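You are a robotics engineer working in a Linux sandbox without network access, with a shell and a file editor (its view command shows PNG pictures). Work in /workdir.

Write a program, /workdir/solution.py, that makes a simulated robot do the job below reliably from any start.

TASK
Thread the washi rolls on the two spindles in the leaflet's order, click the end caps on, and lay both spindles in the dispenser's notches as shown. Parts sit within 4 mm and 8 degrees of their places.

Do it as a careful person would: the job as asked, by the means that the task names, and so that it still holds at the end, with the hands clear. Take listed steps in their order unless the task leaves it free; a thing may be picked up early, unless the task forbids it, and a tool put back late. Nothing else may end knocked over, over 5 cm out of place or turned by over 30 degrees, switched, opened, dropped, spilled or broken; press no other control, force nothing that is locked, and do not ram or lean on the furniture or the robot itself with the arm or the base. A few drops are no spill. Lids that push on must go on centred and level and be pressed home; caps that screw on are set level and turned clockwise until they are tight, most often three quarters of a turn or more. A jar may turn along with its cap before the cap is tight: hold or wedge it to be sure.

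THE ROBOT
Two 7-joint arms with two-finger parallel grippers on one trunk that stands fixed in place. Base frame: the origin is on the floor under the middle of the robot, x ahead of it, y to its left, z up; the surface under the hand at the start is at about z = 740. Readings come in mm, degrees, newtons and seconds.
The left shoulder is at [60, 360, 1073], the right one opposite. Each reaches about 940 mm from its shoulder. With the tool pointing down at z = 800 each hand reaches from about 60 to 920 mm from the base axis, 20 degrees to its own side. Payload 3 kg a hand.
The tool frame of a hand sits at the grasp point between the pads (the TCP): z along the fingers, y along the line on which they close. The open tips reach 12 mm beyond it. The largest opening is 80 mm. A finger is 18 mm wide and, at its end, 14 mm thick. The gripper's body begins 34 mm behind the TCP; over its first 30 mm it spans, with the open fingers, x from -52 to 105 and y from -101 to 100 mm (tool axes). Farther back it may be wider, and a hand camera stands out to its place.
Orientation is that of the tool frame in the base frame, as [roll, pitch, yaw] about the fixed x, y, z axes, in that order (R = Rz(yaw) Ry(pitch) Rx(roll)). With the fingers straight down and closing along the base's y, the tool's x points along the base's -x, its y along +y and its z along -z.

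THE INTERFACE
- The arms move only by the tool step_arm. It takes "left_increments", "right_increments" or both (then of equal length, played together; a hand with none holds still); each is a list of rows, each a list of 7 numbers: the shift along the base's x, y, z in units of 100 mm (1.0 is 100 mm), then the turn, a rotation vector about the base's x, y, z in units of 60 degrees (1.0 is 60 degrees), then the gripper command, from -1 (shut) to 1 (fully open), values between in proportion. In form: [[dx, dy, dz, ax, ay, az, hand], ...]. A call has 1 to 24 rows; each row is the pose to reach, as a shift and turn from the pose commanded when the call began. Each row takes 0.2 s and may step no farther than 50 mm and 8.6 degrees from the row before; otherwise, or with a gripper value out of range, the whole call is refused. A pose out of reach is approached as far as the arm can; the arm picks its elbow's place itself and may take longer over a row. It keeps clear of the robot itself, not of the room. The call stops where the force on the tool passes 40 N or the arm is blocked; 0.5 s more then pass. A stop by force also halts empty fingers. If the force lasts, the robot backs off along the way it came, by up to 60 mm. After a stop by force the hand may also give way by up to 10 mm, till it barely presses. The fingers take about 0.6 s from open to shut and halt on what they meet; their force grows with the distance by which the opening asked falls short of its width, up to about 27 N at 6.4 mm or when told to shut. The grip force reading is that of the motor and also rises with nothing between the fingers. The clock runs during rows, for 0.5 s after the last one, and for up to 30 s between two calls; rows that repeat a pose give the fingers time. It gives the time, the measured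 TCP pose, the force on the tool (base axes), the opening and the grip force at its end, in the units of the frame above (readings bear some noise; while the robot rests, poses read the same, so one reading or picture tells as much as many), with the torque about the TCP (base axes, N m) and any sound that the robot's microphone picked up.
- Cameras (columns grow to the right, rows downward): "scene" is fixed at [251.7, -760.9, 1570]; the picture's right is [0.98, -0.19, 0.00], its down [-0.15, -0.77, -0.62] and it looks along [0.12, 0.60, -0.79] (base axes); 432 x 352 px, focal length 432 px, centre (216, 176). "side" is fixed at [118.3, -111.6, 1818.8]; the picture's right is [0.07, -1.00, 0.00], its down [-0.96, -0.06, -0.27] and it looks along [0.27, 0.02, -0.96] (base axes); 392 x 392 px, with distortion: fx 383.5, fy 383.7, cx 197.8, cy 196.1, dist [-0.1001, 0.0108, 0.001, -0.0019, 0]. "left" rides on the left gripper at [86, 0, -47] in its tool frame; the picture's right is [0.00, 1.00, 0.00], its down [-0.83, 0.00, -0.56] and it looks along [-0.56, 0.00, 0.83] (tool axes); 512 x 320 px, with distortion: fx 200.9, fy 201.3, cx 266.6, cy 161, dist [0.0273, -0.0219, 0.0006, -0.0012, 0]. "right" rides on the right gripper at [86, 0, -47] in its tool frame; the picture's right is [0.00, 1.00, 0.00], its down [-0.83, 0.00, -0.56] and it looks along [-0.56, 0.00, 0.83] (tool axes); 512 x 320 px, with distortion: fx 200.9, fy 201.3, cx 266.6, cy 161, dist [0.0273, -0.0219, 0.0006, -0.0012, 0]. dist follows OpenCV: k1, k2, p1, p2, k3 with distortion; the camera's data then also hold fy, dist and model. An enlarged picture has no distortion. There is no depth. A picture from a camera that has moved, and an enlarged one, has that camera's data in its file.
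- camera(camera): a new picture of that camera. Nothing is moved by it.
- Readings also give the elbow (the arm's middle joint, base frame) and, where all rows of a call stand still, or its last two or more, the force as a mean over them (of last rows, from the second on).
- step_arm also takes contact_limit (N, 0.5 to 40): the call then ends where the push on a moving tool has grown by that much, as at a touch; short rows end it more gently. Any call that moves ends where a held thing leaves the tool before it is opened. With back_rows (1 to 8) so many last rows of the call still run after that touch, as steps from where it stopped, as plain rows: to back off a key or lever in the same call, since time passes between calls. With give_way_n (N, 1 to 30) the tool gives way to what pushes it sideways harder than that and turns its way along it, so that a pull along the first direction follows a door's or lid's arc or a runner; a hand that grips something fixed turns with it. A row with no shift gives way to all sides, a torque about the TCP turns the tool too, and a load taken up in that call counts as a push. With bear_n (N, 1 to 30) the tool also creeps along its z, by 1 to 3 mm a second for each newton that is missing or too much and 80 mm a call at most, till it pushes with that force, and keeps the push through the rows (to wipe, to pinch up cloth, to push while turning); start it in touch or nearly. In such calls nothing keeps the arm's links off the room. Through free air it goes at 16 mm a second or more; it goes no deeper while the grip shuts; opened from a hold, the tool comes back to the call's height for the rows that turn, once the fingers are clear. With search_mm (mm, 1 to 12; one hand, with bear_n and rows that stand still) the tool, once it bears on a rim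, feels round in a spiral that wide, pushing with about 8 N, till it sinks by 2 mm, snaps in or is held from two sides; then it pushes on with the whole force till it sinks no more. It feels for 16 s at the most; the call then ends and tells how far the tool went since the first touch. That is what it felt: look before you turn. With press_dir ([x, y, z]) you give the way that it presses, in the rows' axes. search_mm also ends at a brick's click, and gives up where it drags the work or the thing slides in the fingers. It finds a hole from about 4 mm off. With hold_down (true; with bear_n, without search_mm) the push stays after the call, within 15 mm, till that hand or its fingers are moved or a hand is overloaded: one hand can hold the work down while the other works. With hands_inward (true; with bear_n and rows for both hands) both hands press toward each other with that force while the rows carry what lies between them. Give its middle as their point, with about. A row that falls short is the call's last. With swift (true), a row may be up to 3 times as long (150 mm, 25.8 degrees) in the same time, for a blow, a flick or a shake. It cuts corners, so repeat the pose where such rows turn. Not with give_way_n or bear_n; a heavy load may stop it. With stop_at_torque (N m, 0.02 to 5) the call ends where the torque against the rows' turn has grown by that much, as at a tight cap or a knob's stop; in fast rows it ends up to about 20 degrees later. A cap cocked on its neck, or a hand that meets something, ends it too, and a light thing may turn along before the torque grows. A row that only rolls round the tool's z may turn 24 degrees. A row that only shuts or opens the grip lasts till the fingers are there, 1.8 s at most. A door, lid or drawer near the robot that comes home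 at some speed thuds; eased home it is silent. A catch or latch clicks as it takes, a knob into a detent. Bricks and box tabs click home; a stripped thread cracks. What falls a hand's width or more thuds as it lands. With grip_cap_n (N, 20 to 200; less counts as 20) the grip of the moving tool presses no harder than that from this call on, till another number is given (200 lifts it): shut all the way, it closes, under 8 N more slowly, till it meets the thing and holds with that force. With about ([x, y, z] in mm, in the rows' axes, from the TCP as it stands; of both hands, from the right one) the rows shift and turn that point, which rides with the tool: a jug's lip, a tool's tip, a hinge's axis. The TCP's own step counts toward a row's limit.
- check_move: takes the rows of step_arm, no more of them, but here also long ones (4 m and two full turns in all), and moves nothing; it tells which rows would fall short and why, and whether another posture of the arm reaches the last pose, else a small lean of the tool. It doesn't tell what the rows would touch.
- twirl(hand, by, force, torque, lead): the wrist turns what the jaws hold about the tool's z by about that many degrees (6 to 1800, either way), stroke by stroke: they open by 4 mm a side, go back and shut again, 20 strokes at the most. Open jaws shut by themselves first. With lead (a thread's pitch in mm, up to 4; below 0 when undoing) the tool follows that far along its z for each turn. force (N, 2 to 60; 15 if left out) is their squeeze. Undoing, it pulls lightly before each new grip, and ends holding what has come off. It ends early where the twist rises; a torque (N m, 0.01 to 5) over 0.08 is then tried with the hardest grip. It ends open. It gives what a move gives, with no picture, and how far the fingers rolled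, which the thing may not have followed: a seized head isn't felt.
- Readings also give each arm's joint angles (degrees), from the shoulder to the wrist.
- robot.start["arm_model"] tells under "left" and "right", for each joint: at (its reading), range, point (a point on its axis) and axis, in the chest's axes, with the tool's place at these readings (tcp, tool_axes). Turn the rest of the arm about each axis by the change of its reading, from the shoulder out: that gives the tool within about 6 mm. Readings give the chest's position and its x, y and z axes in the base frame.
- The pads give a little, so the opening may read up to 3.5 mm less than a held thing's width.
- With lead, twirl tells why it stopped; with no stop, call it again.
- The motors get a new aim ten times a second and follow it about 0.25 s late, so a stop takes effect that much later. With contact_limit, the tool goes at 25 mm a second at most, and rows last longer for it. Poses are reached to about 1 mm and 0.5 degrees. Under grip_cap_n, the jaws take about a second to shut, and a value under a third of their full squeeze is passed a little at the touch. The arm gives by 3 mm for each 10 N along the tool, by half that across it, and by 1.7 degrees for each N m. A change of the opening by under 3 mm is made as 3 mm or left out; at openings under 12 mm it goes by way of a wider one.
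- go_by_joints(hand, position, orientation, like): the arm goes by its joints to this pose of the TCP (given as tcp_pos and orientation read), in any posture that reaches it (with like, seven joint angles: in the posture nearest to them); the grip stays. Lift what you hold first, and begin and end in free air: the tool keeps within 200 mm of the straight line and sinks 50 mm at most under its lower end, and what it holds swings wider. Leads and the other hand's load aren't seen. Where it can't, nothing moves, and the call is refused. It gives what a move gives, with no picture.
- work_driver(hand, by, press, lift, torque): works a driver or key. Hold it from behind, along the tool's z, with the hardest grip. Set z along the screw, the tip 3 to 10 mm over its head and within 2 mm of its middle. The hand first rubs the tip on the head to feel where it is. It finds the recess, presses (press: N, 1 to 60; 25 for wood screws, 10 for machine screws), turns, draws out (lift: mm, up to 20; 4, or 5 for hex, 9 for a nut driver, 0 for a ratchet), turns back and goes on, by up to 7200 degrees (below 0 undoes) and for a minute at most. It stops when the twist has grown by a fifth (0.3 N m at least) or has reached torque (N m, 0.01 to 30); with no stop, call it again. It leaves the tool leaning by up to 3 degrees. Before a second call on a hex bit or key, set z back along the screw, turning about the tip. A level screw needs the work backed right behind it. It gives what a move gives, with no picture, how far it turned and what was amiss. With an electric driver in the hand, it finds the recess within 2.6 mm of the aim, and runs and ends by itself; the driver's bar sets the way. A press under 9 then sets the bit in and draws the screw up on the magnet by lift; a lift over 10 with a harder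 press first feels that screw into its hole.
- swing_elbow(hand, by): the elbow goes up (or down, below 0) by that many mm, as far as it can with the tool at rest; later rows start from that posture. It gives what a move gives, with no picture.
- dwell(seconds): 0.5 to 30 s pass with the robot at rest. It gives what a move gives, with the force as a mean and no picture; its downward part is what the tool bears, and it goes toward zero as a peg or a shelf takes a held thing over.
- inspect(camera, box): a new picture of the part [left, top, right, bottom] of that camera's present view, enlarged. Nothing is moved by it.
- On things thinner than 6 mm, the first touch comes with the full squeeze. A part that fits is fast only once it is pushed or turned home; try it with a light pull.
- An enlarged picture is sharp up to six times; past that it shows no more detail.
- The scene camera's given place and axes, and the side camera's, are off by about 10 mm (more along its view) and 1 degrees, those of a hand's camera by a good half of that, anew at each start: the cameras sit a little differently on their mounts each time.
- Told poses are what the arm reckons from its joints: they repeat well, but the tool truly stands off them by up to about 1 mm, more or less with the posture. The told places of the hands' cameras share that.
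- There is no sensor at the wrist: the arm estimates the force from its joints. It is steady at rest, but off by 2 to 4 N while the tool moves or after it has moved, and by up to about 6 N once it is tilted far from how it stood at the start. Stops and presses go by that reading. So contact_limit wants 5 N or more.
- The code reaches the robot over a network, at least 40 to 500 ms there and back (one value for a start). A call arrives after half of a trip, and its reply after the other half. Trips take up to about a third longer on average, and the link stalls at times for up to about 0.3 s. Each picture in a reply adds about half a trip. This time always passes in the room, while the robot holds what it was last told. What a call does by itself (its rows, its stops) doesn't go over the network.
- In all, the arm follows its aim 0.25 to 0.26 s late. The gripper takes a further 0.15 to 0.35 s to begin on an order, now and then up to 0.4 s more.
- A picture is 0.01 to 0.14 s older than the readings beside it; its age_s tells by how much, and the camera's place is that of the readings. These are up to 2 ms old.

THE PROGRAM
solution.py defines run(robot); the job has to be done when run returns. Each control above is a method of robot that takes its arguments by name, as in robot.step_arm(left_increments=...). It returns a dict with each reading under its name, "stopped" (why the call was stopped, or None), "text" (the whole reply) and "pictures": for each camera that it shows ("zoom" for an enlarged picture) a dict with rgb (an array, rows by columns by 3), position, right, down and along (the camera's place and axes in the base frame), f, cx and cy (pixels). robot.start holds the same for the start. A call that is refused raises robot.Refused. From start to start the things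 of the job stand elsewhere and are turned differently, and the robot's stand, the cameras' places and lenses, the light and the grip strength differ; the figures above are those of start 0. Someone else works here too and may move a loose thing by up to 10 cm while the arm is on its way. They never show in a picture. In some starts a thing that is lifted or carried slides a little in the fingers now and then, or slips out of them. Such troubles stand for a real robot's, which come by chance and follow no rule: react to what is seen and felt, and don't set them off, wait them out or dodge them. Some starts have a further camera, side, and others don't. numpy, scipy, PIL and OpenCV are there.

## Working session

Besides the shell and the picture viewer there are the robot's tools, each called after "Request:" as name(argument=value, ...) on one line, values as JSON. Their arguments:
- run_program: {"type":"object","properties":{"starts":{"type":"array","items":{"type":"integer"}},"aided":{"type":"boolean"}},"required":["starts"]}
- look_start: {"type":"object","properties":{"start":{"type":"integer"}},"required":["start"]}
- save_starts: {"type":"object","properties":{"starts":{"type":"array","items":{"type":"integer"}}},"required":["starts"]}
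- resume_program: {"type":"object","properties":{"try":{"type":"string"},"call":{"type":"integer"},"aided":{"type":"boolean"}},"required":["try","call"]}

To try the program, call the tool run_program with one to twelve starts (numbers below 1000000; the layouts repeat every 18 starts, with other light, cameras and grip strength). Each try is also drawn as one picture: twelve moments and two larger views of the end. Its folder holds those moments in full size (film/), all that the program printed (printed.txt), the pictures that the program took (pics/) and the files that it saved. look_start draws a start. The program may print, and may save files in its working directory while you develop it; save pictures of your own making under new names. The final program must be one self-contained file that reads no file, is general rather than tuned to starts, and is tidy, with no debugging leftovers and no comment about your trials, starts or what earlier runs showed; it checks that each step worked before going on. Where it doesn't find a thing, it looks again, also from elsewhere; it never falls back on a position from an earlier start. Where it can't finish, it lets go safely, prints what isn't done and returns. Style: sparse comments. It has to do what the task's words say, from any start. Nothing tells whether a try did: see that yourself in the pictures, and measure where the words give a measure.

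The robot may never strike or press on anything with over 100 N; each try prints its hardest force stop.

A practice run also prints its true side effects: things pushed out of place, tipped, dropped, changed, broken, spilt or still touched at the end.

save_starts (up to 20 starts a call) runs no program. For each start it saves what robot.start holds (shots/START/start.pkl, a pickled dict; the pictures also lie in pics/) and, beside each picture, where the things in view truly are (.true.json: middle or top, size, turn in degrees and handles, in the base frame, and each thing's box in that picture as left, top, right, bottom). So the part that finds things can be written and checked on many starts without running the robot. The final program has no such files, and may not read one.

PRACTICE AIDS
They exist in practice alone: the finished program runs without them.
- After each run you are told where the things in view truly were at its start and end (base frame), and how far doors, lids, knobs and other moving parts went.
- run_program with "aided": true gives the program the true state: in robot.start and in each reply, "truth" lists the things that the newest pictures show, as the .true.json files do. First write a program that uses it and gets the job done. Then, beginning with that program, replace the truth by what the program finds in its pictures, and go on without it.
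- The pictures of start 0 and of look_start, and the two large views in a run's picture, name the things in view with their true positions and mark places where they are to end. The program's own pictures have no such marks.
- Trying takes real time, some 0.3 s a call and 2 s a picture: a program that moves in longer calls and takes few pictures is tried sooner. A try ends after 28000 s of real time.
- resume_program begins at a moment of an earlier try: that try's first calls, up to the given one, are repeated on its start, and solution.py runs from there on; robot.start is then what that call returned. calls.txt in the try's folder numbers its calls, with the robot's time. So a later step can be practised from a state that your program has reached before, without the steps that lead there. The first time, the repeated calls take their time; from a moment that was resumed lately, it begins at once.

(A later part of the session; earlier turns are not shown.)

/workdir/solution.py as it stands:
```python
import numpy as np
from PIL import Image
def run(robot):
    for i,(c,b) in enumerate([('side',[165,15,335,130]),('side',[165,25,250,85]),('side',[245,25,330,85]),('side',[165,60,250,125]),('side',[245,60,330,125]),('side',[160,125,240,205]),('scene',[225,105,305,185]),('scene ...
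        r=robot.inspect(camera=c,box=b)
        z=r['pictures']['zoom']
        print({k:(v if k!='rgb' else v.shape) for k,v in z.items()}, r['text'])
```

```bash
cd /workdir; ls -R runs | head -60; cat runs/002_start0/calls.txt; cat > mont.py <<'E'
import sys
from PIL import Image
def mont(files,out,n=3,scale=1):
    ims=[Image.open(f).convert('RGB') for f in files]
    if scale!=1: ims=[i.resize((int(i.width*scale),int(i.height*scale)),Image.LANCZOS) for i in ims]
    w=max(i.width for i in ims);h=max(i.height for i in ims)
    M=Image.new('RGB',(w*min(n,len(ims)),h*((len(ims)+n-1)//n)))
    for i,im in enumerate(ims): M.paste(im,(i%n*w,i//n*h))
    M.save(out)
if __name__=='__main__':
    mont(sys.argv[4:],sys.argv[1],int(sys.argv[2]),float(sys.argv[3]))
E
python3 mont.py v/a.png 3 1.3 runs/002_start0/pics/*zoom*.png
```

```text
runs:
002_start0

runs/002_start0:
calls.txt
film
film.png
pics
printed.txt
solution.py

runs/002_start0/film:
00_0s.png
01_0s.png
02_0s.png
03_0s.png
04_0s.png
05_0s.png
06_1s.png
07_1s.png
08_1s.png
09_1s.png
10_1s.png
11_1s.png

runs/002_start0/pics:
000_left.json
000_left.png
000_right.json
000_right.png
000_scene.json
000_scene.png
000_side.json
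000_side.png
001_zoom.json
001_zoom.png
002_zoom.json
002_zoom.png
003_zoom.json
003_zoom.png
004_zoom.json
004_zoom.png
005_zoom.json
005_zoom.png
006_zoom.json
006_zoom.png
007_zoom.json
007_zoom.png
008_zoom.json
008_zoom.png
009_zoom.json
009_zoom.png
1 0.1 s inspect
2 0.2 s inspect
3 0.3 s inspect
4 0.4 s inspect
5 0.6 s inspect
6 0.7 s inspect
7 0.8 s inspect
8 0.9 s inspect
9 1.1 s inspect
```

View /workdir/v/a.png

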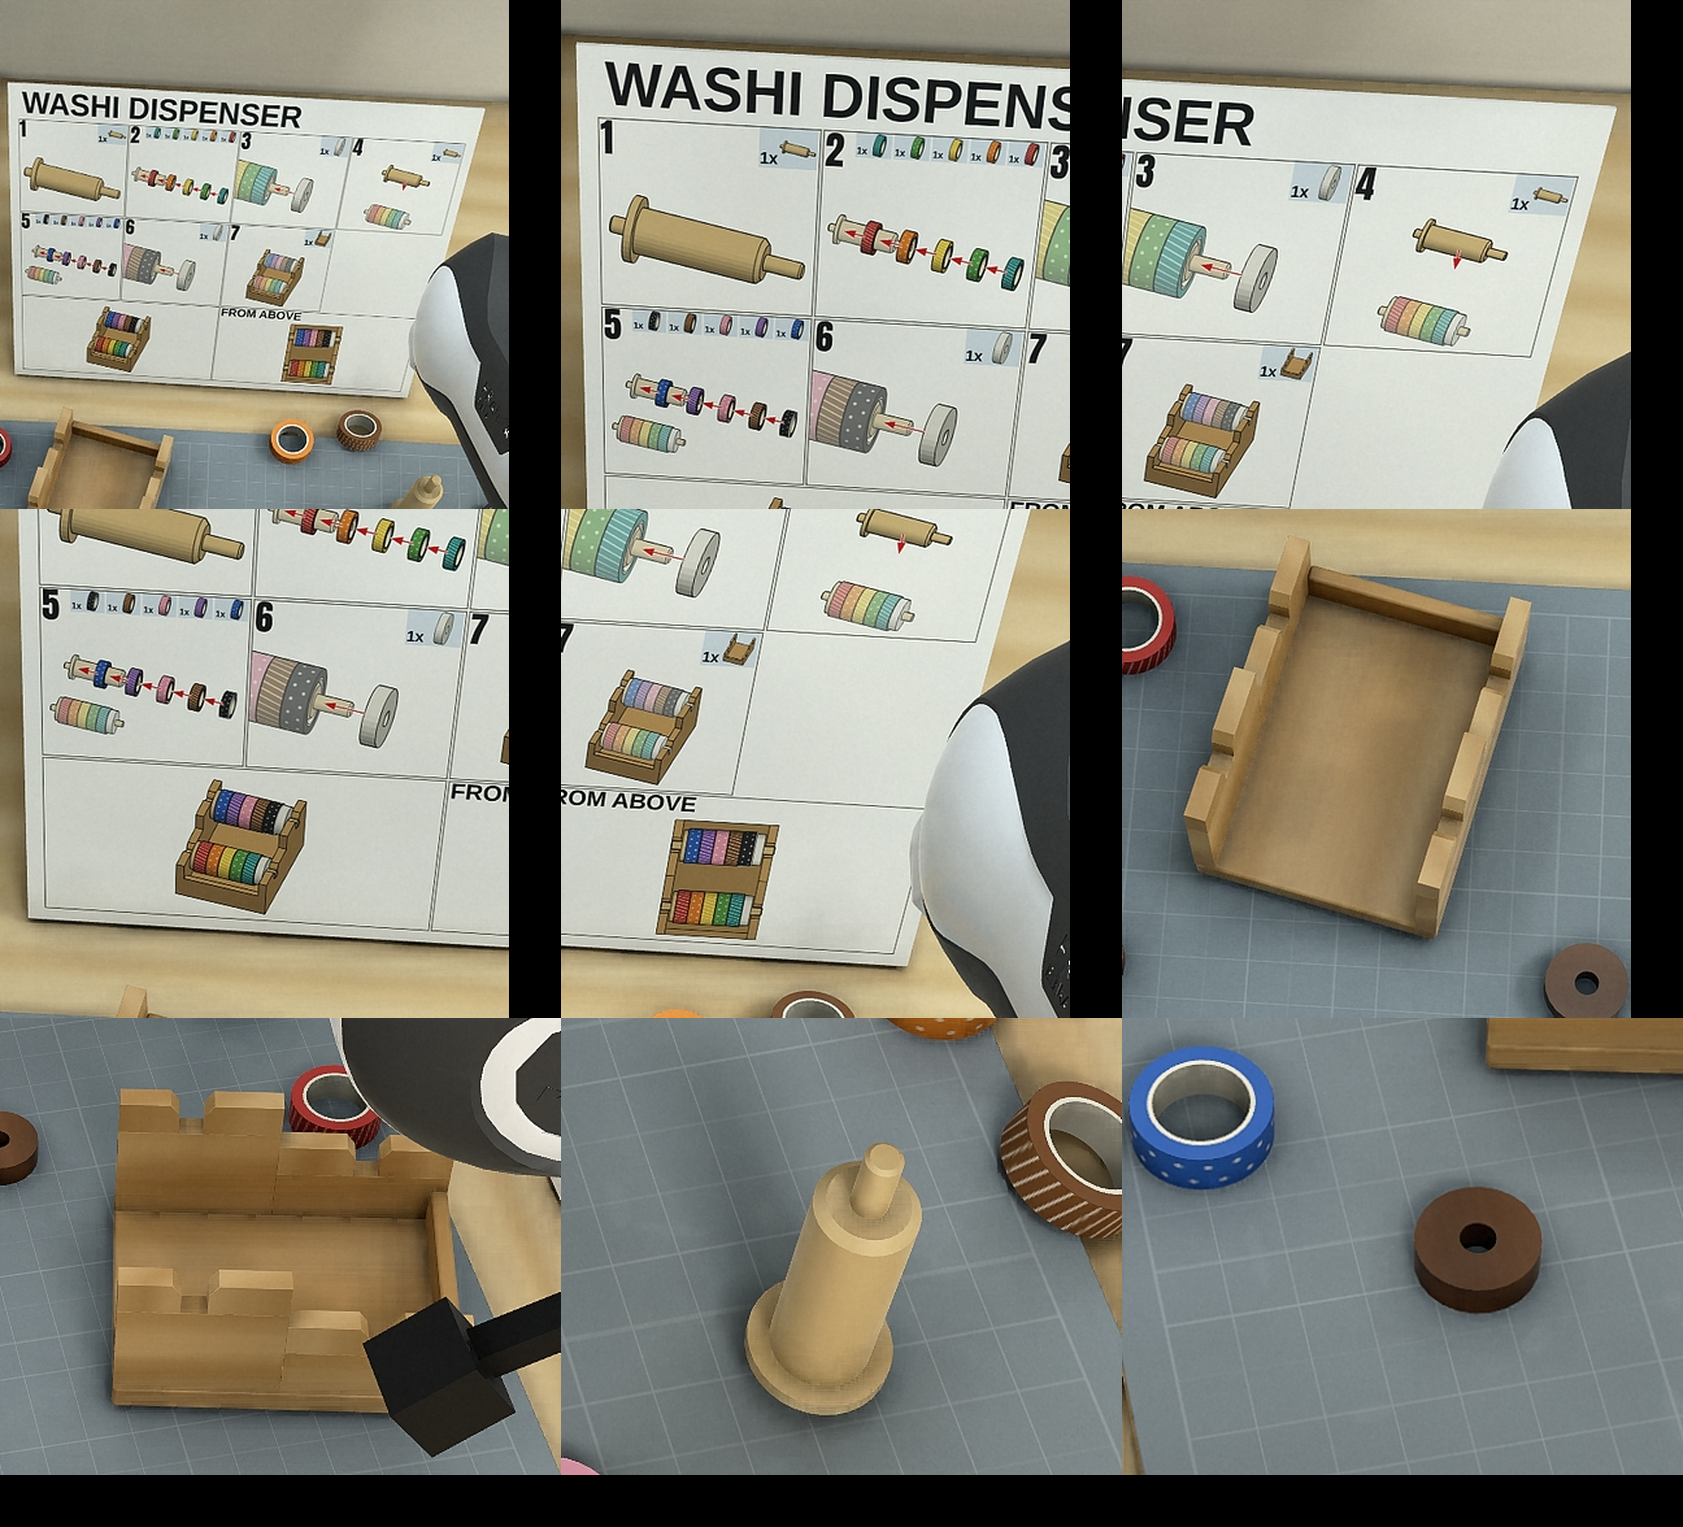

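```bash
cd /workdir; cat > lf.py <<'E'
import json,pickle,numpy as np
from PIL import Image
tiles=[]
for i in range(18):
    s=pickle.load(open(f'shots/{i}/start.pkl','rb'))
    row=[]
    for c in ['left','right']:
        im=s['pictures'][c]['rgb'][::-1,::-1]
        row.append(im)
    w=[(im.min(2)>170).sum() for im in row]
    tiles.append(np.hstack([r[:220] for r in row]))
M=np.vstack([np.hstack(tiles[j:j+2]) for j in range(0,18,2)])
Image.fromarray(M).save('v/a.png')
print(M.shape)
E
python3 lf.py
```

```text
(1980, 2048, 3)
```

View /workdir/v/a.png

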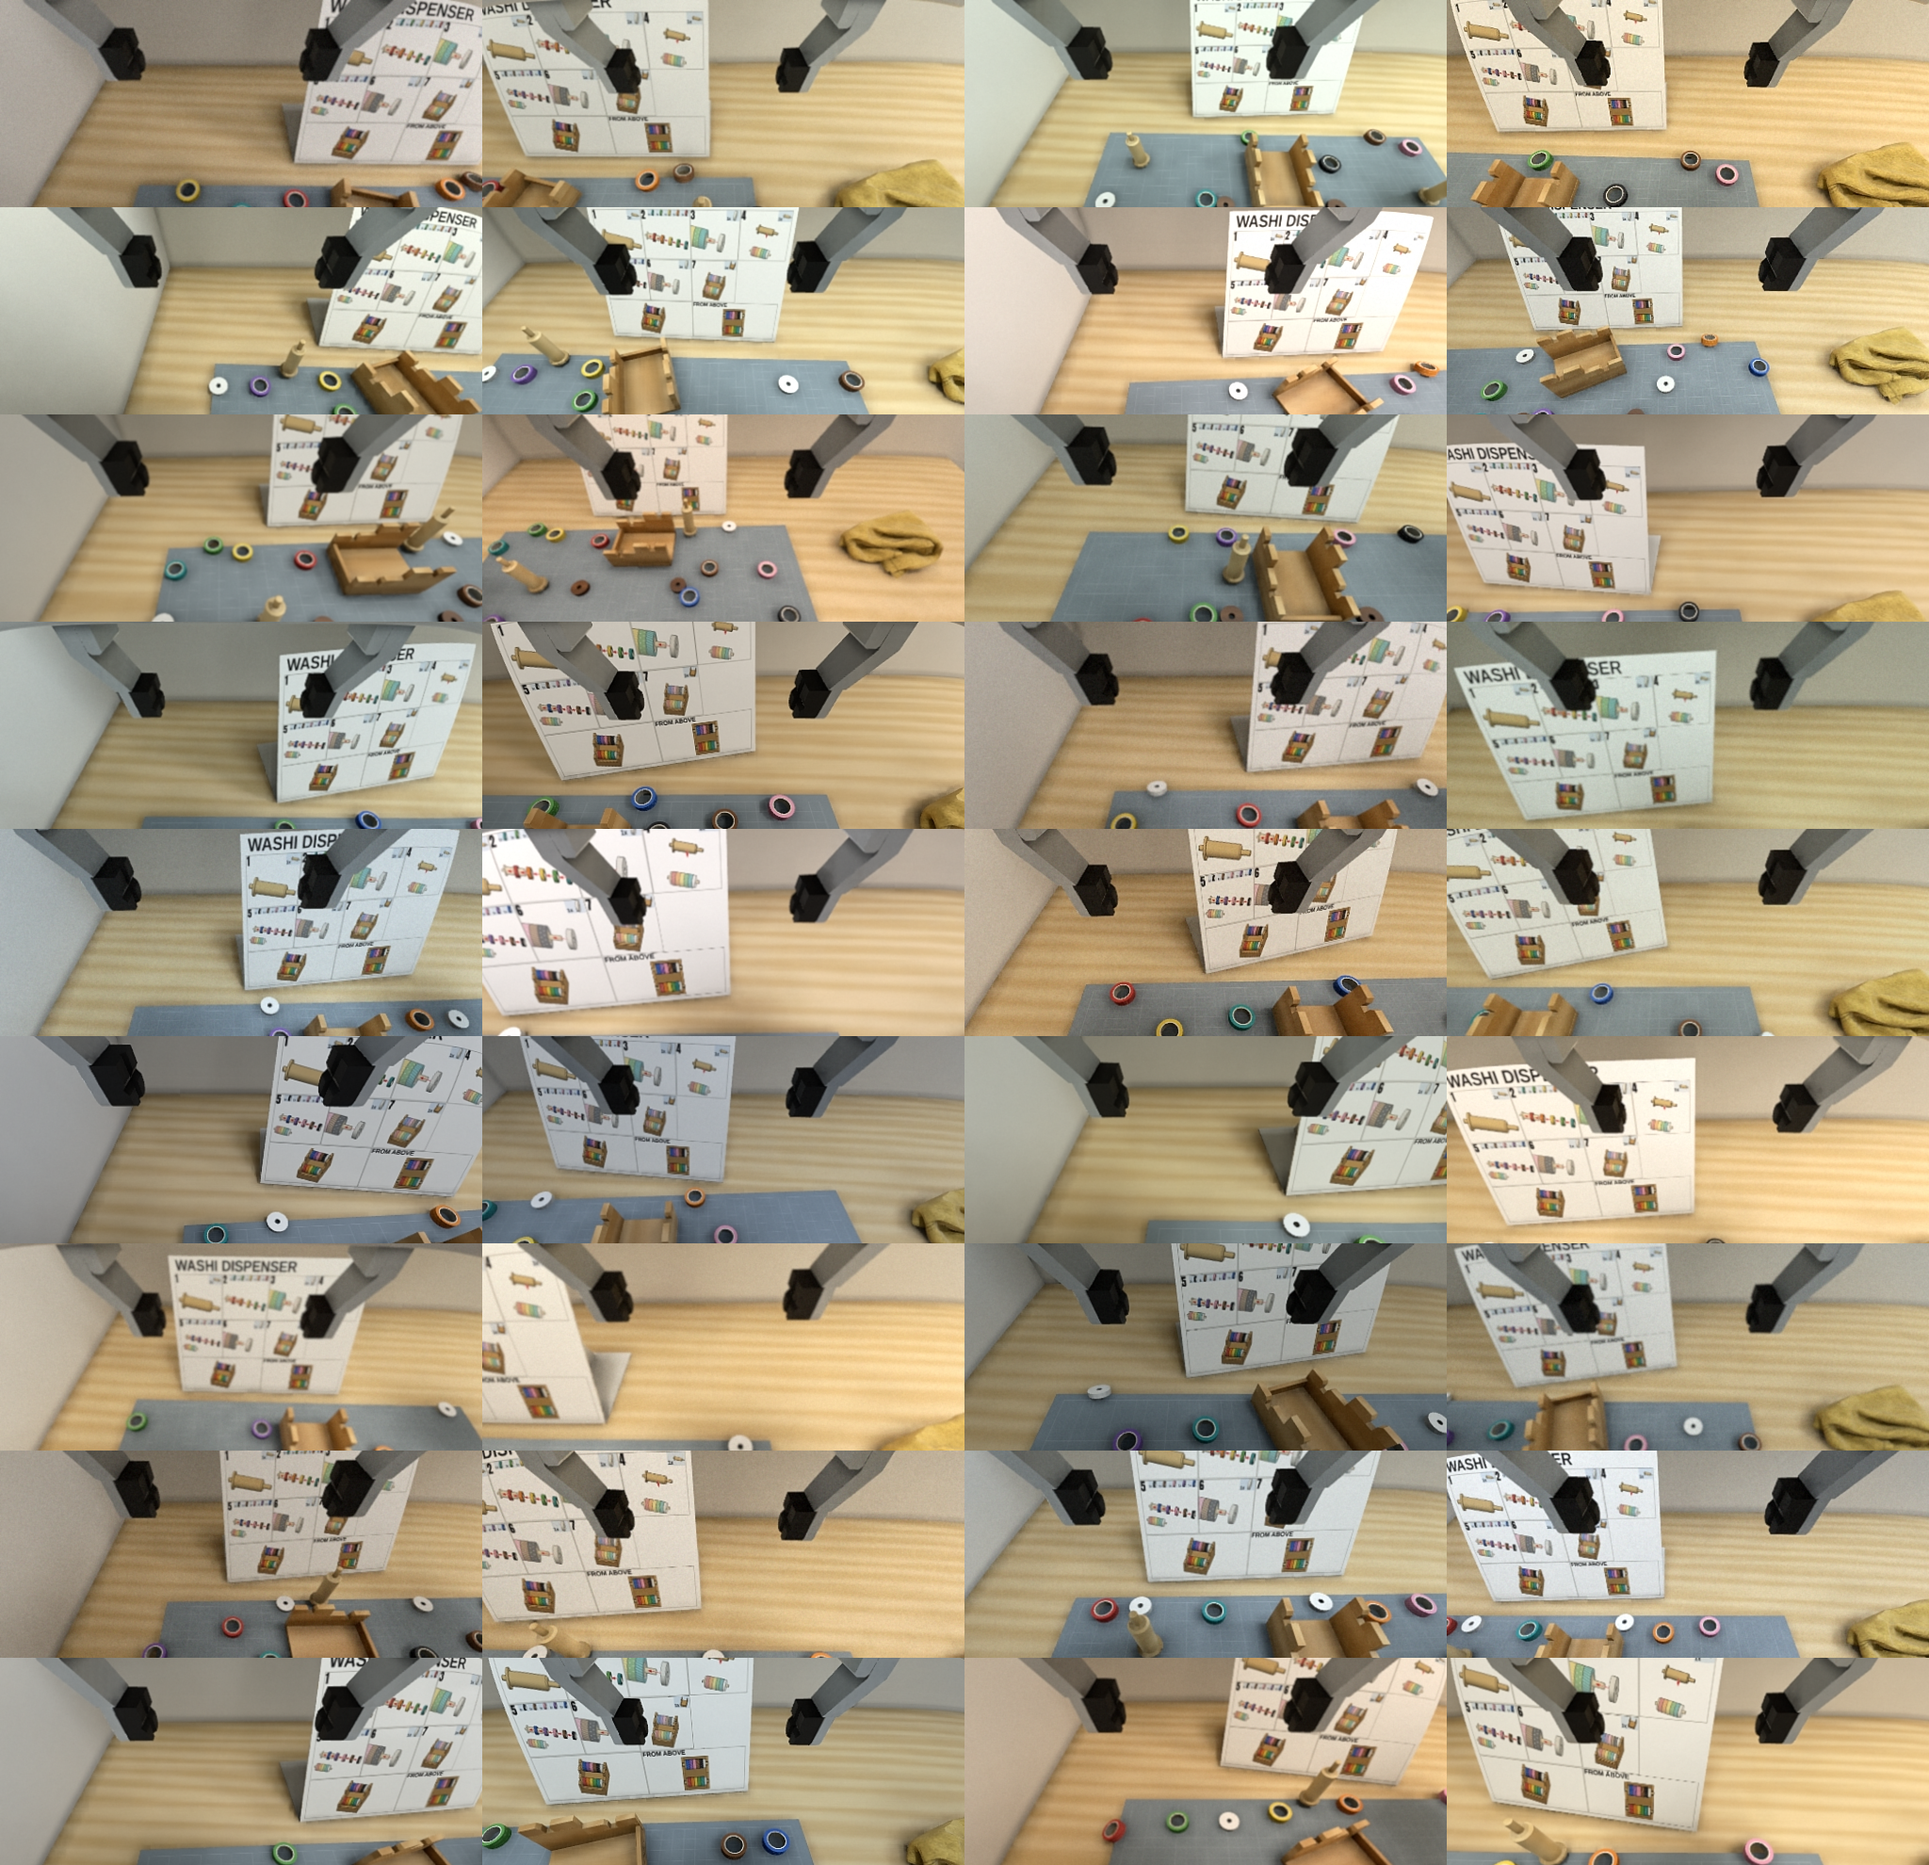

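```bash
cd /workdir; mkdir -p dev; cat > dev/x0.py <<'E'
import numpy as np, time, pickle
from scipy.spatial.transform import Rotation as Rot
def Rz(a): return Rot.from_euler('z',a,degrees=True).as_matrix()
def Ry(a): return Rot.from_euler('y',a,degrees=True).as_matrix()
def Rx(a): return Rot.from_euler('x',a,degrees=True).as_matrix()
def down(yaw=0,pitch=0):
    # camera on the side of azimuth yaw; pitch>0 raises the camera side
    return Rz(yaw)@Ry(-pitch)@np.diag([1.,-1,-1])
class B:
    def __init__(s,robot):
        s.r=robot; s.last=robot.start; s.g={'left':1,'right':1}
    def pose(s,h):
        return np.array(s.last[h+'_tcp_pos'],float),Rot.from_euler('xyz',s.last[h+'_orientation'],degrees=True).as_matrix()
    def go(s,h,p=None,R=None,g=None,v=40,w=8,hold=0,**kw):
        if g is not None: s.g[h]=g
        while True:
            p0,R0=s.pose(h)
            d=np.zeros(3) if p is None else np.array(p,float)-p0
            a=np.zeros(3) if R is None else Rot.from_matrix(R@R0.T).as_rotvec(degrees=True)
            n=max(1,int(np.ceil(max(np.linalg.norm(d)/v,np.linalg.norm(a)/w))))
            m=min(n,24-hold)
            rows=[list(d*k/n/100)+list(a*k/n/60)+[s.g[h]] for k in range(1,m+1)]
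            rows+=[rows[-1]]*hold
            t=time.time()
            s.last=s.r.step_arm(**{h+'_increments':rows},**kw)
            if m==n or s.last['stopped']: break
        L=s.last
        print(h,'t',L['time_s'],'pos',L[h+'_tcp_pos'],L[h+'_orientation'],'F',L[h+'_force'],'w',L[h+'_grip_width'],L[h+'_gripper_force'],'stop',L['stopped'],'J',L[h+'_joint angles'], L.get('sound',''))
        return L
    def zoom(s,h,P,rad):
        p,R=s.pose(h)
        c=p+R@np.array([86,0,-47.])
        q=np.array([[0,1,0],[-.826,0,-.5635],[-.5635,0,.826]])@R.T@(np.array(P)-c)
        u,v=266.6+201*q[0]/q[2],161+201*q[1]/q[2]
        r=201*rad/q[2]
        box=[int(max(0,u-r*1.6)),int(max(0,v-r)),int(min(512,u+r*1.6)),int(min(320,v+r))]
        return s.r.inspect(camera=h,box=box)
E
cat dev/x0.py > solution.py; cat >> solution.py <<'E'
def run(robot):
    b=B(robot)
    t=time.time()
    L=b.go('right',[430,-250,1000],down(180))
    print(L['text'],list(L.keys()),L['pictures'].keys())
    t=time.time()
    r=robot.camera(camera='right'); print(r['text'],list(r.keys()),time.time()-t)
    b.go('left',[450,400,1100],down(180))
    # spindle from the side
    b.go('right',[400,-402,900],down(180,0))
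    b.zoom('right',[518,-402,807],70)
    b.go('right',[440,-402,830],down(180,-25))
    b.zoom('right',[518,-402,807],70)
    b.zoom('right',[518,-402,760],30)
    b.zoom('right',[518,-402,850],30)
    robot.inspect(camera='scene',box=[230,150,400,300])
    b.go('right',[400,-402,950],down(180,0))
    b.go('right',[316,-370,820],down(180,0))
    b.zoom('right',[316,-370,754],30)
    robot.camera(camera='right')
    b.go('right',[336,-131,950],down(180,0))
    b.go('right',[336,-131,820],down(180,0))
    b.zoom('right',[336,-131,756],30)
    b.zoom('right',[410,-195,756],30)
    b.go('right',[500,-86,950],down(180,0))
    b.zoom('right',[513,-86,790],110)
    b.go('right',[513,-170,900],down(257,0))
    b.zoom('right',[513,-86,790],100)
    robot.inspect(camera='scene',box=[200,50,380,200])
    robot.inspect(camera='side',box=[160,100,300,240])
E
```

```text
(no output)
```

Request:
run_program(starts=[0])

```text
start 0: the program ran to its end; ended at 21 s after 24 calls; force stops 0; side effects: none; picture: runs/003_start0/film.png
truly, at the start (base frame, mm): washi tape dispenser middle [513.0, -86.0, 790.0], turned 77.0 degrees; wooden spindle middle [471.0, 221.0, 807.0], turned -151.0 degrees; red washi roll middle [572.0, 28.0, 756.0], turned -89.0 degrees; orange washi roll middle [597.0, -285.0, 756.0], turned 57.0 degrees; yellow washi roll middle [592.0, 235.0, 756.0], turned -48.0 degrees; green washi roll middle [309.0, 263.0, 756.0], turned 110.0 degrees; teal washi roll middle [544.0, 131.0, 756.0], turned -161.0 degrees; wooden spindle middle [518.0, -402.0, 807.0], turned 41.0 degrees; blue washi roll middle [336.0, -131.0, 756.0], turned -47.0 degrees; purple washi roll middle [327.0, 160.0, 756.0], turned 95.0 degrees; pink washi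 roll middle [430.0, -441.0, 756.0], turned -152.0 degrees; brown washi roll middle [616.0, -356.0, 754.0], turned 19.0 degrees; black washi roll middle [520.0, -498.0, 756.0], turned 159.0 degrees; white end cap middle [382.0, 262.0, 754.0], turned -34.0 degrees; white end cap middle [316.0, -370.0, 754.0], turned -67.0 degrees; washi dispenser leaflet middle [758.0, -200.0, 873.0], turned -90.0 degrees
truly, at the end (base frame, mm): washi tape dispenser middle [513.0, -86.0, 790.0], turned 77.0 degrees; wooden spindle middle [471.0, 221.0, 807.0], turned -151.0 degrees; red washi roll middle [572.0, 28.0, 756.0], turned -89.0 degrees; orange washi roll middle [597.0, -285.0, 756.0], turned 57.0 degrees; yellow washi roll middle [592.0, 235.0, 756.0], turned -48.0 degrees; green washi roll middle [309.0, 263.0, 756.0], turned 110.0 degrees; teal washi roll middle [544.0, 131.0, 756.0], turned -161.0 degrees; wooden spindle middle [518.0, -402.0, 807.0], turned 41.0 degrees; blue washi roll middle [336.0, -131.0, 756.0], turned -47.0 degrees; purple washi roll middle [327.0, 160.0, 756.0], turned 95.0 degrees; pink washi roll middle [430.0, -441.0, 756.0], turned -152.0 degrees; brown washi roll middle [616.0, -356.0, 754.0], turned 19.0 degrees; black washi roll middle [520.0, -498.0, 756.0], turned 159.0 degrees; white end cap middle [382.0, 262.0, 754.0], turned -34.0 degrees; white end cap middle [316.0, -370.0, 754.0], turned -67.0 degrees; washi dispenser project board middle [453.0, -80.0, 750.0], turned -90.0 degrees
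e: [-0.07, -0.04, 0.2]
left_grip_width: 80.0
left_gripper_force: 0.1
left_joint angles: [18.6, -4.8, 4.6, 124.8, 0.5, 60.0, 23.0]
left_elbow: [110.0, 335.9, 1394.9]
right_tcp_pos: [429.0, -250.0, 999.8]
right_orientation: [-179.8, 0.1, -180.0]
right_force: [-0.3, 1.9, 2.0]
right_wrist_torque: [-0.17, -0.03, 0.08]
right_grip_width: 80.0
right_gripper_force: 0.0
right_joint angles: [4.1, -23.4, 12.9, 153.8, 6.4, 49.3, 11.7]
right_elbow: [7.0, -345.1, 1394.8]
right joints allow a turn about the tool's z of: [150.0, -270.0]
chest position: [-0.1, -0.3, 1072.9]
chest axes: [[1.0, 0.0, 0.0], [0.0, 1.0, 0.0001], [0.0, -0.0001, 1.0]] ['stopped', 'text', 'time_s', 'left_tcp_pos', 'left_orientation', 'left_force', 'left_wrist_torque', 'left_grip_width', 'left_gripper_force', 'left_joint angles', 'left_elbow', 'right_tcp_pos', 'right_orientation', 'right_force', 'right_wrist_torque', 'right_grip_width', 'right_gripper_force', 'right_joint angles', 'right_elbow', "right joints allow a turn about the tool's z of", 'chest position', 'chest axes', 'pictures'] dict_keys([])
taken ['stopped', 'text', 'taken', 'pictures'] 0.42369580268859863
left t 3.7 pos [449.6, 400.3, 1100.5] [-179.8, 0.1, 180.0] F [1.3, -2.2, -0.7] w 80.0 0.2 stop None J [6.2, -29.6, -10.9, 143.1, -5.7, 65.9, -1.0] 
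right t 5.3 pos [399.9, -401.7, 899.6] [179.9, 0.0, -179.8] F [0.5, 1.9, 2.9] w 80.0 0.1 stop None J [-6.5, -15.8, -0.6, 166.2, -0.1, 29.7, -7.2] 
right t 9.0 pos [441.0, -402.0, 830.5] [179.9, 24.7, 179.8] F [-1.9, 0.6, -0.5] w 80.0 0.1 stop None J [-92.9, -36.1, 105.2, 157.4, 118.4, 28.7, -92.4] 
right t 10.9 pos [399.0, -402.8, 949.8] [-179.7, 0.4, 179.6] F [-0.6, 2.2, 0.7] w 80.0 0.0 stop None J [-64.1, -47.8, 63.0, 160.8, 50.8, 57.9, -43.6] 
right t 12.2 pos [315.4, -369.6, 820.0] [179.9, 0.0, -179.8] F [-1.3, 1.8, 2.1] w 80.0 0.0 stop None J [-64.7, -31.5, 89.1, 173.4, 78.6, 32.3, -52.6] 
right t 14.5 pos [336.8, -130.8, 949.9] [-179.9, -0.1, -179.9] F [-0.4, 1.5, 0.8] w 80.0 0.1 stop None J [-28.4, -58.0, 71.4, 156.1, 60.0, 68.1, -4.0] 
right t 15.9 pos [335.8, -130.6, 820.6] [179.9, -0.1, -179.8] F [0.8, 2.0, -0.4] w 80.0 0.1 stop None J [-44.1, -51.9, 100.6, 155.6, 80.9, 51.7, -13.1] 
right t 17.9 pos [501.2, -87.0, 950.1] [-179.8, -0.3, 179.7] F [-1.5, 2.9, 1.4] w 80.0 0.0 stop None J [-67.0, -52.2, 91.2, 127.2, 58.6, 67.7, -7.1] 
right t 20.7 pos [512.3, -168.8, 899.7] [179.6, 0.2, -102.9] F [-0.4, 1.9, -0.1] w 80.0 0.1 stop None J [-77.3, -37.3, 100.8, 135.1, 51.4, 50.4, -89.7]
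```

```bash
cd /workdir; ls runs/003_start0/pics/*.png; python3 mont.py v/a.png 3 1.0 $(ls runs/003_start0/pics/*.png | grep -v 000_)
```

```text
runs/003_start0/pics/000_left.png
runs/003_start0/pics/000_right.png
runs/003_start0/pics/000_scene.png
runs/003_start0/pics/000_side.png
runs/003_start0/pics/002_right.png
runs/003_start0/pics/006_zoom.png
runs/003_start0/pics/008_zoom.png
runs/003_start0/pics/009_zoom.png
runs/003_start0/pics/010_zoom.png
runs/003_start0/pics/011_zoom.png
runs/003_start0/pics/015_zoom.png
runs/003_start0/pics/016_right.png
runs/003_start0/pics/020_zoom.png
runs/003_start0/pics/021_zoom.png
runs/003_start0/pics/023_zoom.png
runs/003_start0/pics/025_zoom.png
runs/003_start0/pics/026_zoom.png
runs/003_start0/pics/028_zoom.png
```

View /workdir/v/a.png

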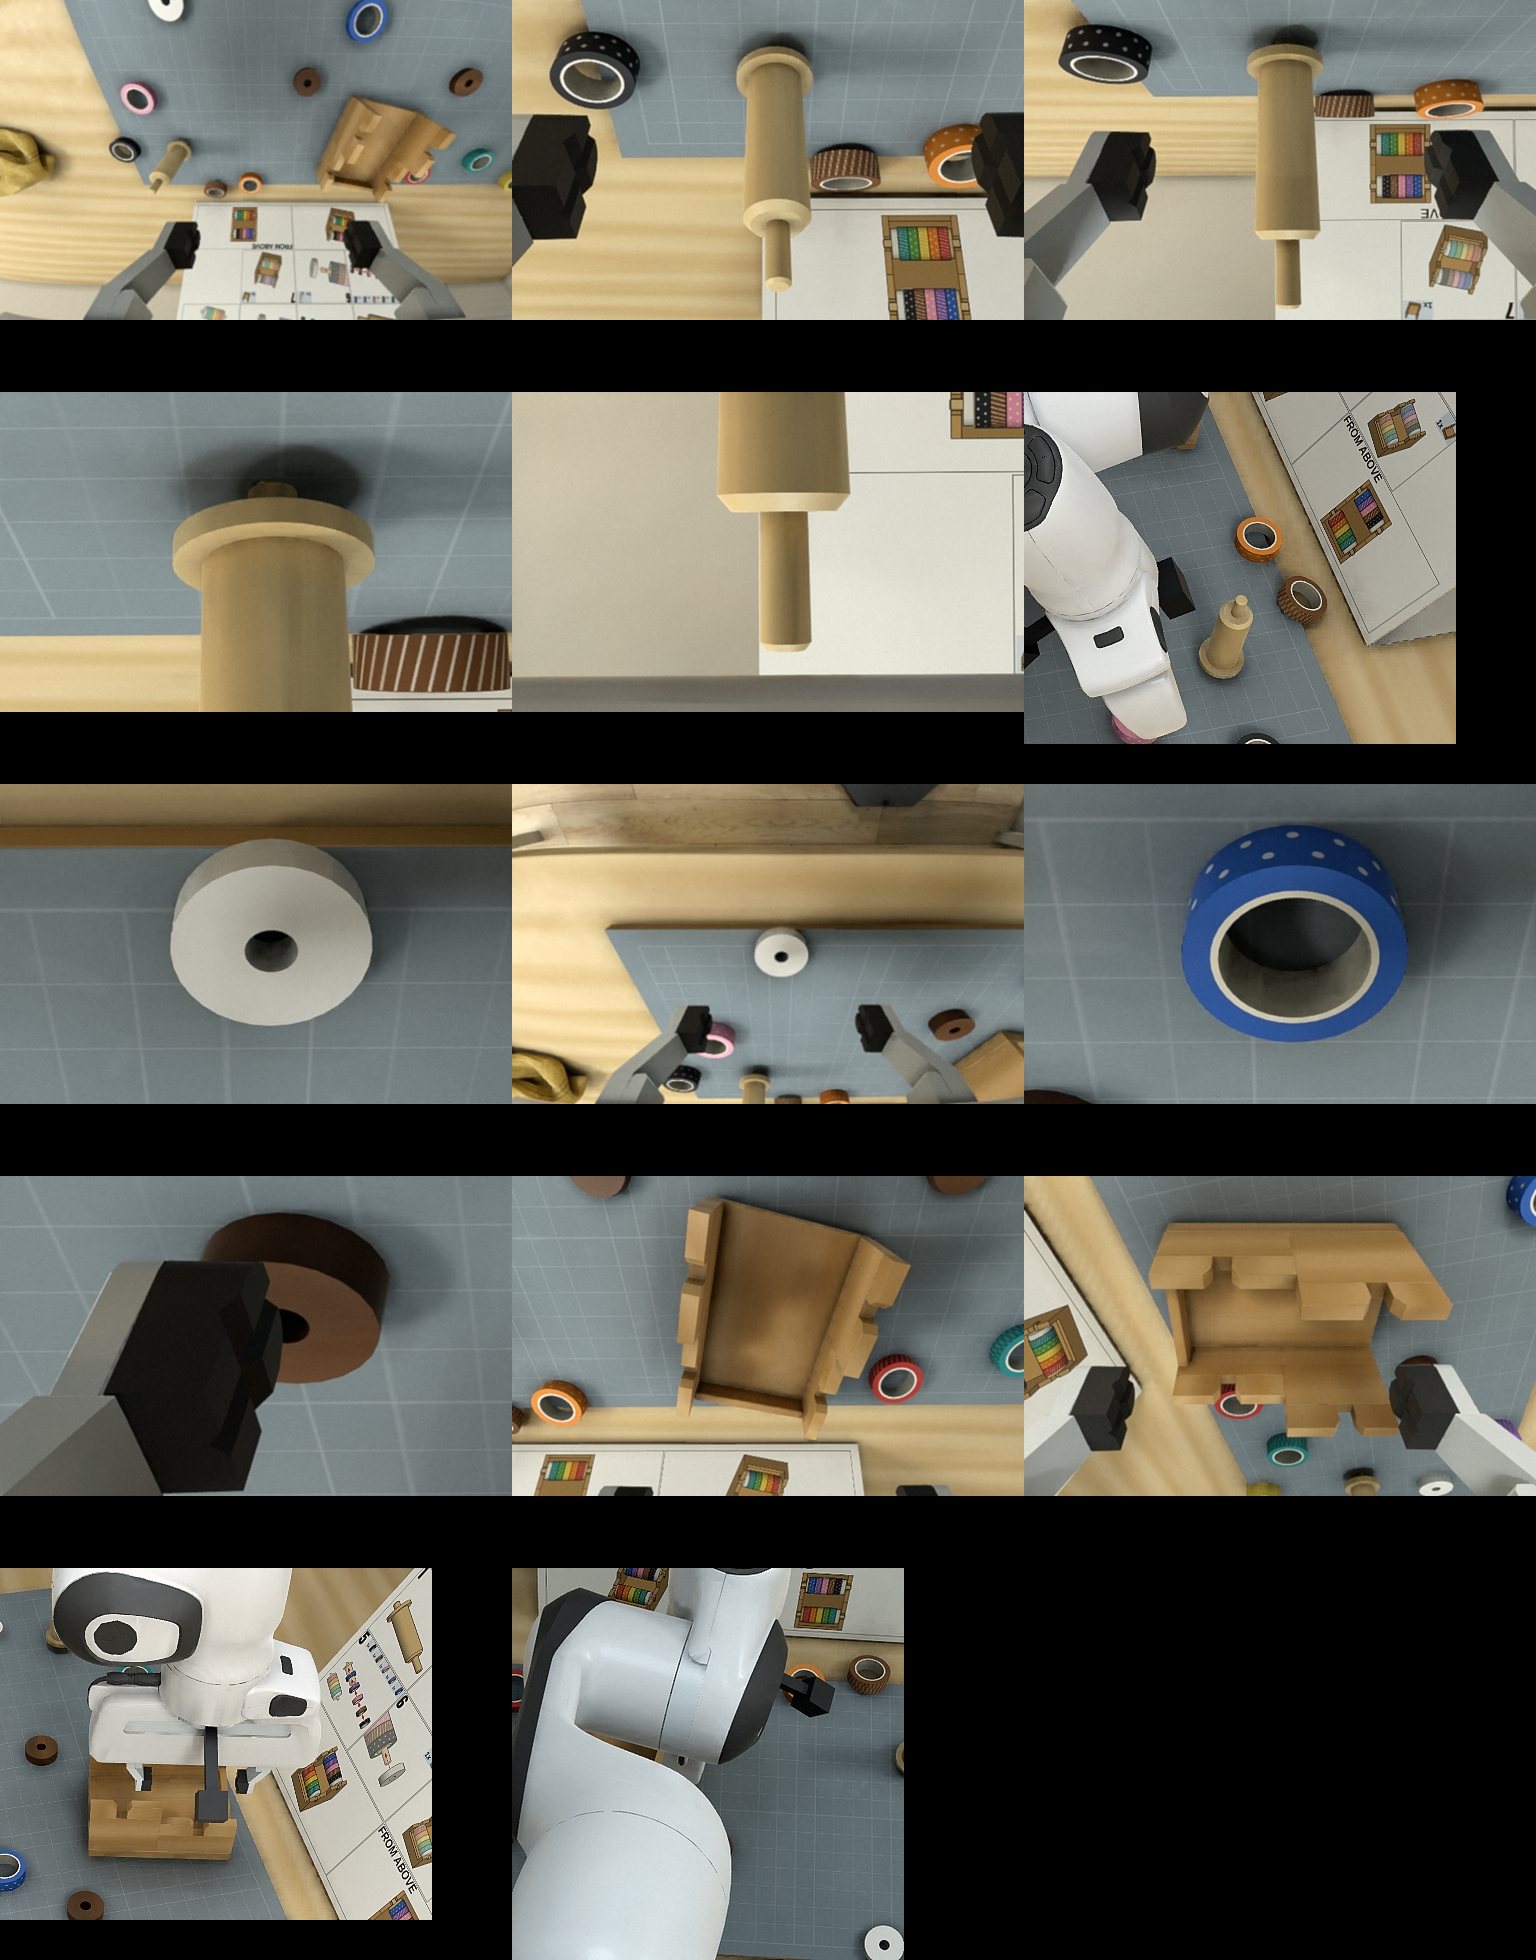

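```bash
cd /workdir; cat runs/003_start0/pics/008_zoom.json; echo; cat runs/003_start0/pics/016_right.json; echo; cat > dev/grid.py <<'E'
import sys
from PIL import Image, ImageDraw
def grid(f,box,s,step=20):
    im=Image.open(f).convert('RGB').crop(box); im=im.resize((im.width*s,im.height*s),Image.BICUBIC)
    d=ImageDraw.Draw(im)
    for x in range((box[0]//step+1)*step,box[2],step):
        d.line([((x-box[0])*s,0),((x-box[0])*s,8)],fill='red'); d.text(((x-box[0])*s+2,8),str(x),fill='red')
        for y in range((box[1]//step+1)*step,box[3],step): d.ellipse([(x-box[0])*s-1,(y-box[1])*s-1,(x-box[0])*s+1,(y-box[1])*s+1],fill='red')
    for y in range((box[1]//step+1)*step,box[3],step):
        d.line([(0,(y-box[1])*s),(8,(y-box[1])*s)],fill='red'); d.text((10,(y-box[1])*s-5),str(y),fill='red')
    return im
if __name__=='__main__':
    grid(sys.argv[1],eval(sys.argv[2]),int(sys.argv[3])).save('v/a.png')
E
python3 dev/grid.py runs/003_start0/pics/025_zoom.png "(110,30,450,280)" 4
```

```text
{"position": [342.6, -401.8, 838.4], "right": [0.0028, 1.0, 0.0032], "down": [0.5162, -0.0042, 0.8565], "along": [0.8565, -0.0008, -0.5162], "f": 380.2, "cx": 256.1, "cy": 18.1, "age_s": 0.098}
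{"position": [229.4, -369.8, 868.3], "right": [-0.0031, 1.0, 0.0035], "down": [0.8276, 0.0006, 0.5613], "along": [0.5613, 0.0046, -0.8276], "f": 200.9, "cx": 266.6, "cy": 161.0, "fy": 201.3, "dist": [0.0273, -0.0219, 0.0006, -0.0012, 0], "model": "radial", "age_s": 0.117}
```

View /workdir/v/a.png

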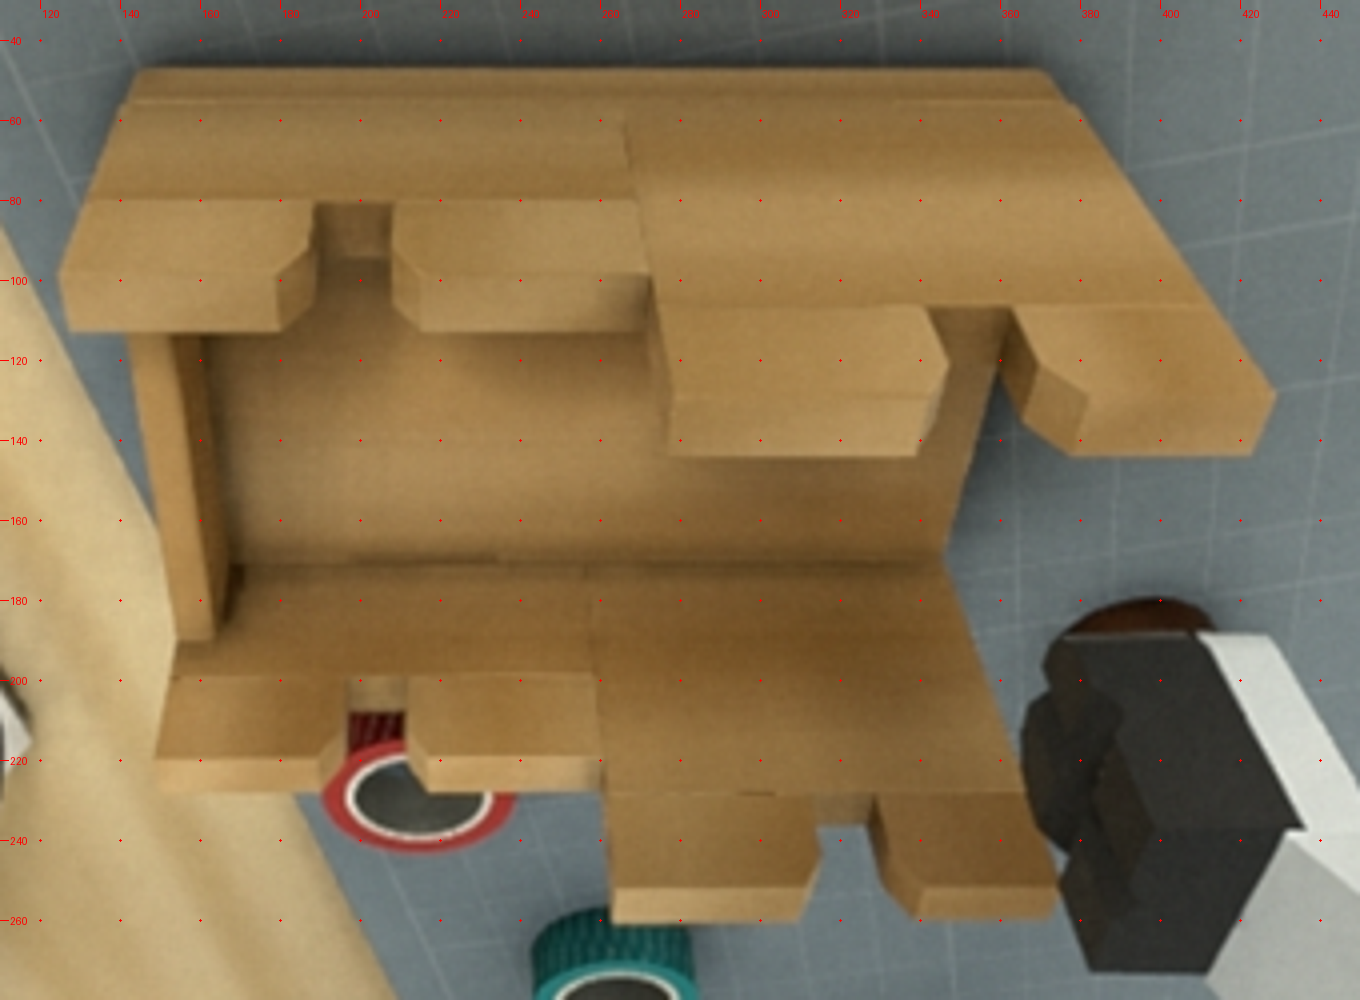

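```bash
cd /workdir; cat > dev/meas1.py <<'E'
import json,numpy as np
from scipy.optimize import least_squares
from scipy.spatial.transform import Rotation as Rot
c=json.load(open('runs/003_start0/pics/025_zoom.json'))
def px(x,y): return (110+x/4,30+y/4)
names='t hb hl hh nl nh yl yh w cw ch hr tr'.split()
def pts(q):
    t,hb,hl,hh,nl,nh,yl,yh,w,cw,ch,hr,tr=q
    X=57.5
    return [((-X,-75,0),(140,70)),((-X,75,0),(1046,70)),((-X,-75,hb),(122,103)),((-X,75,hb),(1075,103)),
    ((-X,-75,hl),(60,272)),((-X+t,-75,hl),(69,332)),((-X,75,hh),(1276,395)),((-X+t,75,hh),(1252,456)),
    ((-X,0,hh),(672,398)),((-X+t,0,hh),(669,457)),((-X,0,hl),(649,273)),((-X+t,0,hl),(646,332)),
    ((-X,yl-w,nl),(315,201)),((-X,yl+w,nl),(394,201)),((-X,yl-w-cw,hl),(275,272)),((-X,yl+w+cw,hl),(418,272)),
    ((-X+t,yl-w-cw,hl),(279,332)),((-X+t,yl+w+cw,hl),(422,332)),((-X,yl-w,hl-ch),(308,238)),((-X,yl+w,hl-ch),(392,238)),
    ((-X,yh-w,nh),(923,306)),((-X,yh+w,nh),(1012,306)),((-X+t,yh-w-cw,hh),(915,456)),((-X+t,yh+w+cw,hh),(1075,456)),((-X,yh+w+cw,hh),(1088,396)),
    ((-X,yh-w,hh-ch),(949,363)),((-X,yh+w,hh-ch),(1040,363)),
    ((X,-75,hl),(159,792)),((X-t,-75,hl),(155,759)),((X,0,hh),(610,923)),((X-t,0,hh),(611,889)),((X,75,hh),(1052,917)),((X-t,75,hh),(1061,885)),
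    ((X-t,75,hb),(944,562)),((X-t,yl-w,nl),(346,676)),((X-t,yl+w,nl),(409,676)),((X,yl+w,nl),(405,711)),((X-t,yh-w,nh),(812,793)),((X-t,yh+w,nh),(879,793)),
    ((X-t,-75,hr),(177,640)),((X-t,-75+tr,hr),(214,640))]
R0=np.array([c['right'],c['down'],c['along']])
def res(x):
    P=pts(x[6:])
    R=Rot.from_rotvec(x[3:6]).as_matrix()@Rot.from_euler('z',77,degrees=True).as_matrix()
    W=np.array([p for p,_ in P])@R.T+x[:3]
    q=(W-c['position'])@R0.T
    uv=q[:,:2]/q[:,2:]*c['f']+[c['cx'],c['cy']]
    return (uv-np.array([px(*u) for _,u in P])).ravel()
s=least_squares(res,np.r_[513,-86,749,0,0,0,9,8,60,82,42,64,-38,38,6,4,6,25,6])
print(s.x[:3],np.degrees(s.x[3:6]),dict(zip(names,s.x[6:].round(2))),np.abs(s.fun).max(),s.fun.std())
E
python3 dev/meas1.py; python3 - <<'E'
import sys; sys.path.insert(0,'/workdir/dev')
from grid import grid
from PIL import Image
a=grid('/workdir/runs/003_start0/pics/008_zoom.png',(200,20,320,320),4)
b=grid('/workdir/runs/003_start0/pics/009_zoom.png',(160,70,390,320),2)
c=grid('/workdir/runs/003_start0/pics/010_zoom.png',(190,60,360,280),3)
M=Image.new('RGB',(1000,1200)); M.paste(a,(0,0)); M.paste(b,(485,0)); M.paste(c,(485,510)); M.save('/workdir/v/a.png')
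E
```

```text
[511.62659659 -80.81666862 739.1919226 ] [-0.31648008 -1.12663428 -0.96707893] {'t': np.float64(9.95), 'hb': np.float64(11.96), 'hl': np.float64(55.25), 'hh': np.float64(80.12), 'nl': np.float64(38.43), 'nh': np.float64(63.35), 'yl': np.float64(-38.44), 'yh': np.float64(41.77), 'w': np.float64(5.71), 'cw': np.float64(3.89), 'ch': np.float64(6.7), 'hr': np.float64(29.77), 'tr': np.float64(6.81)} 3.114247349947391 1.0259319644732028
```

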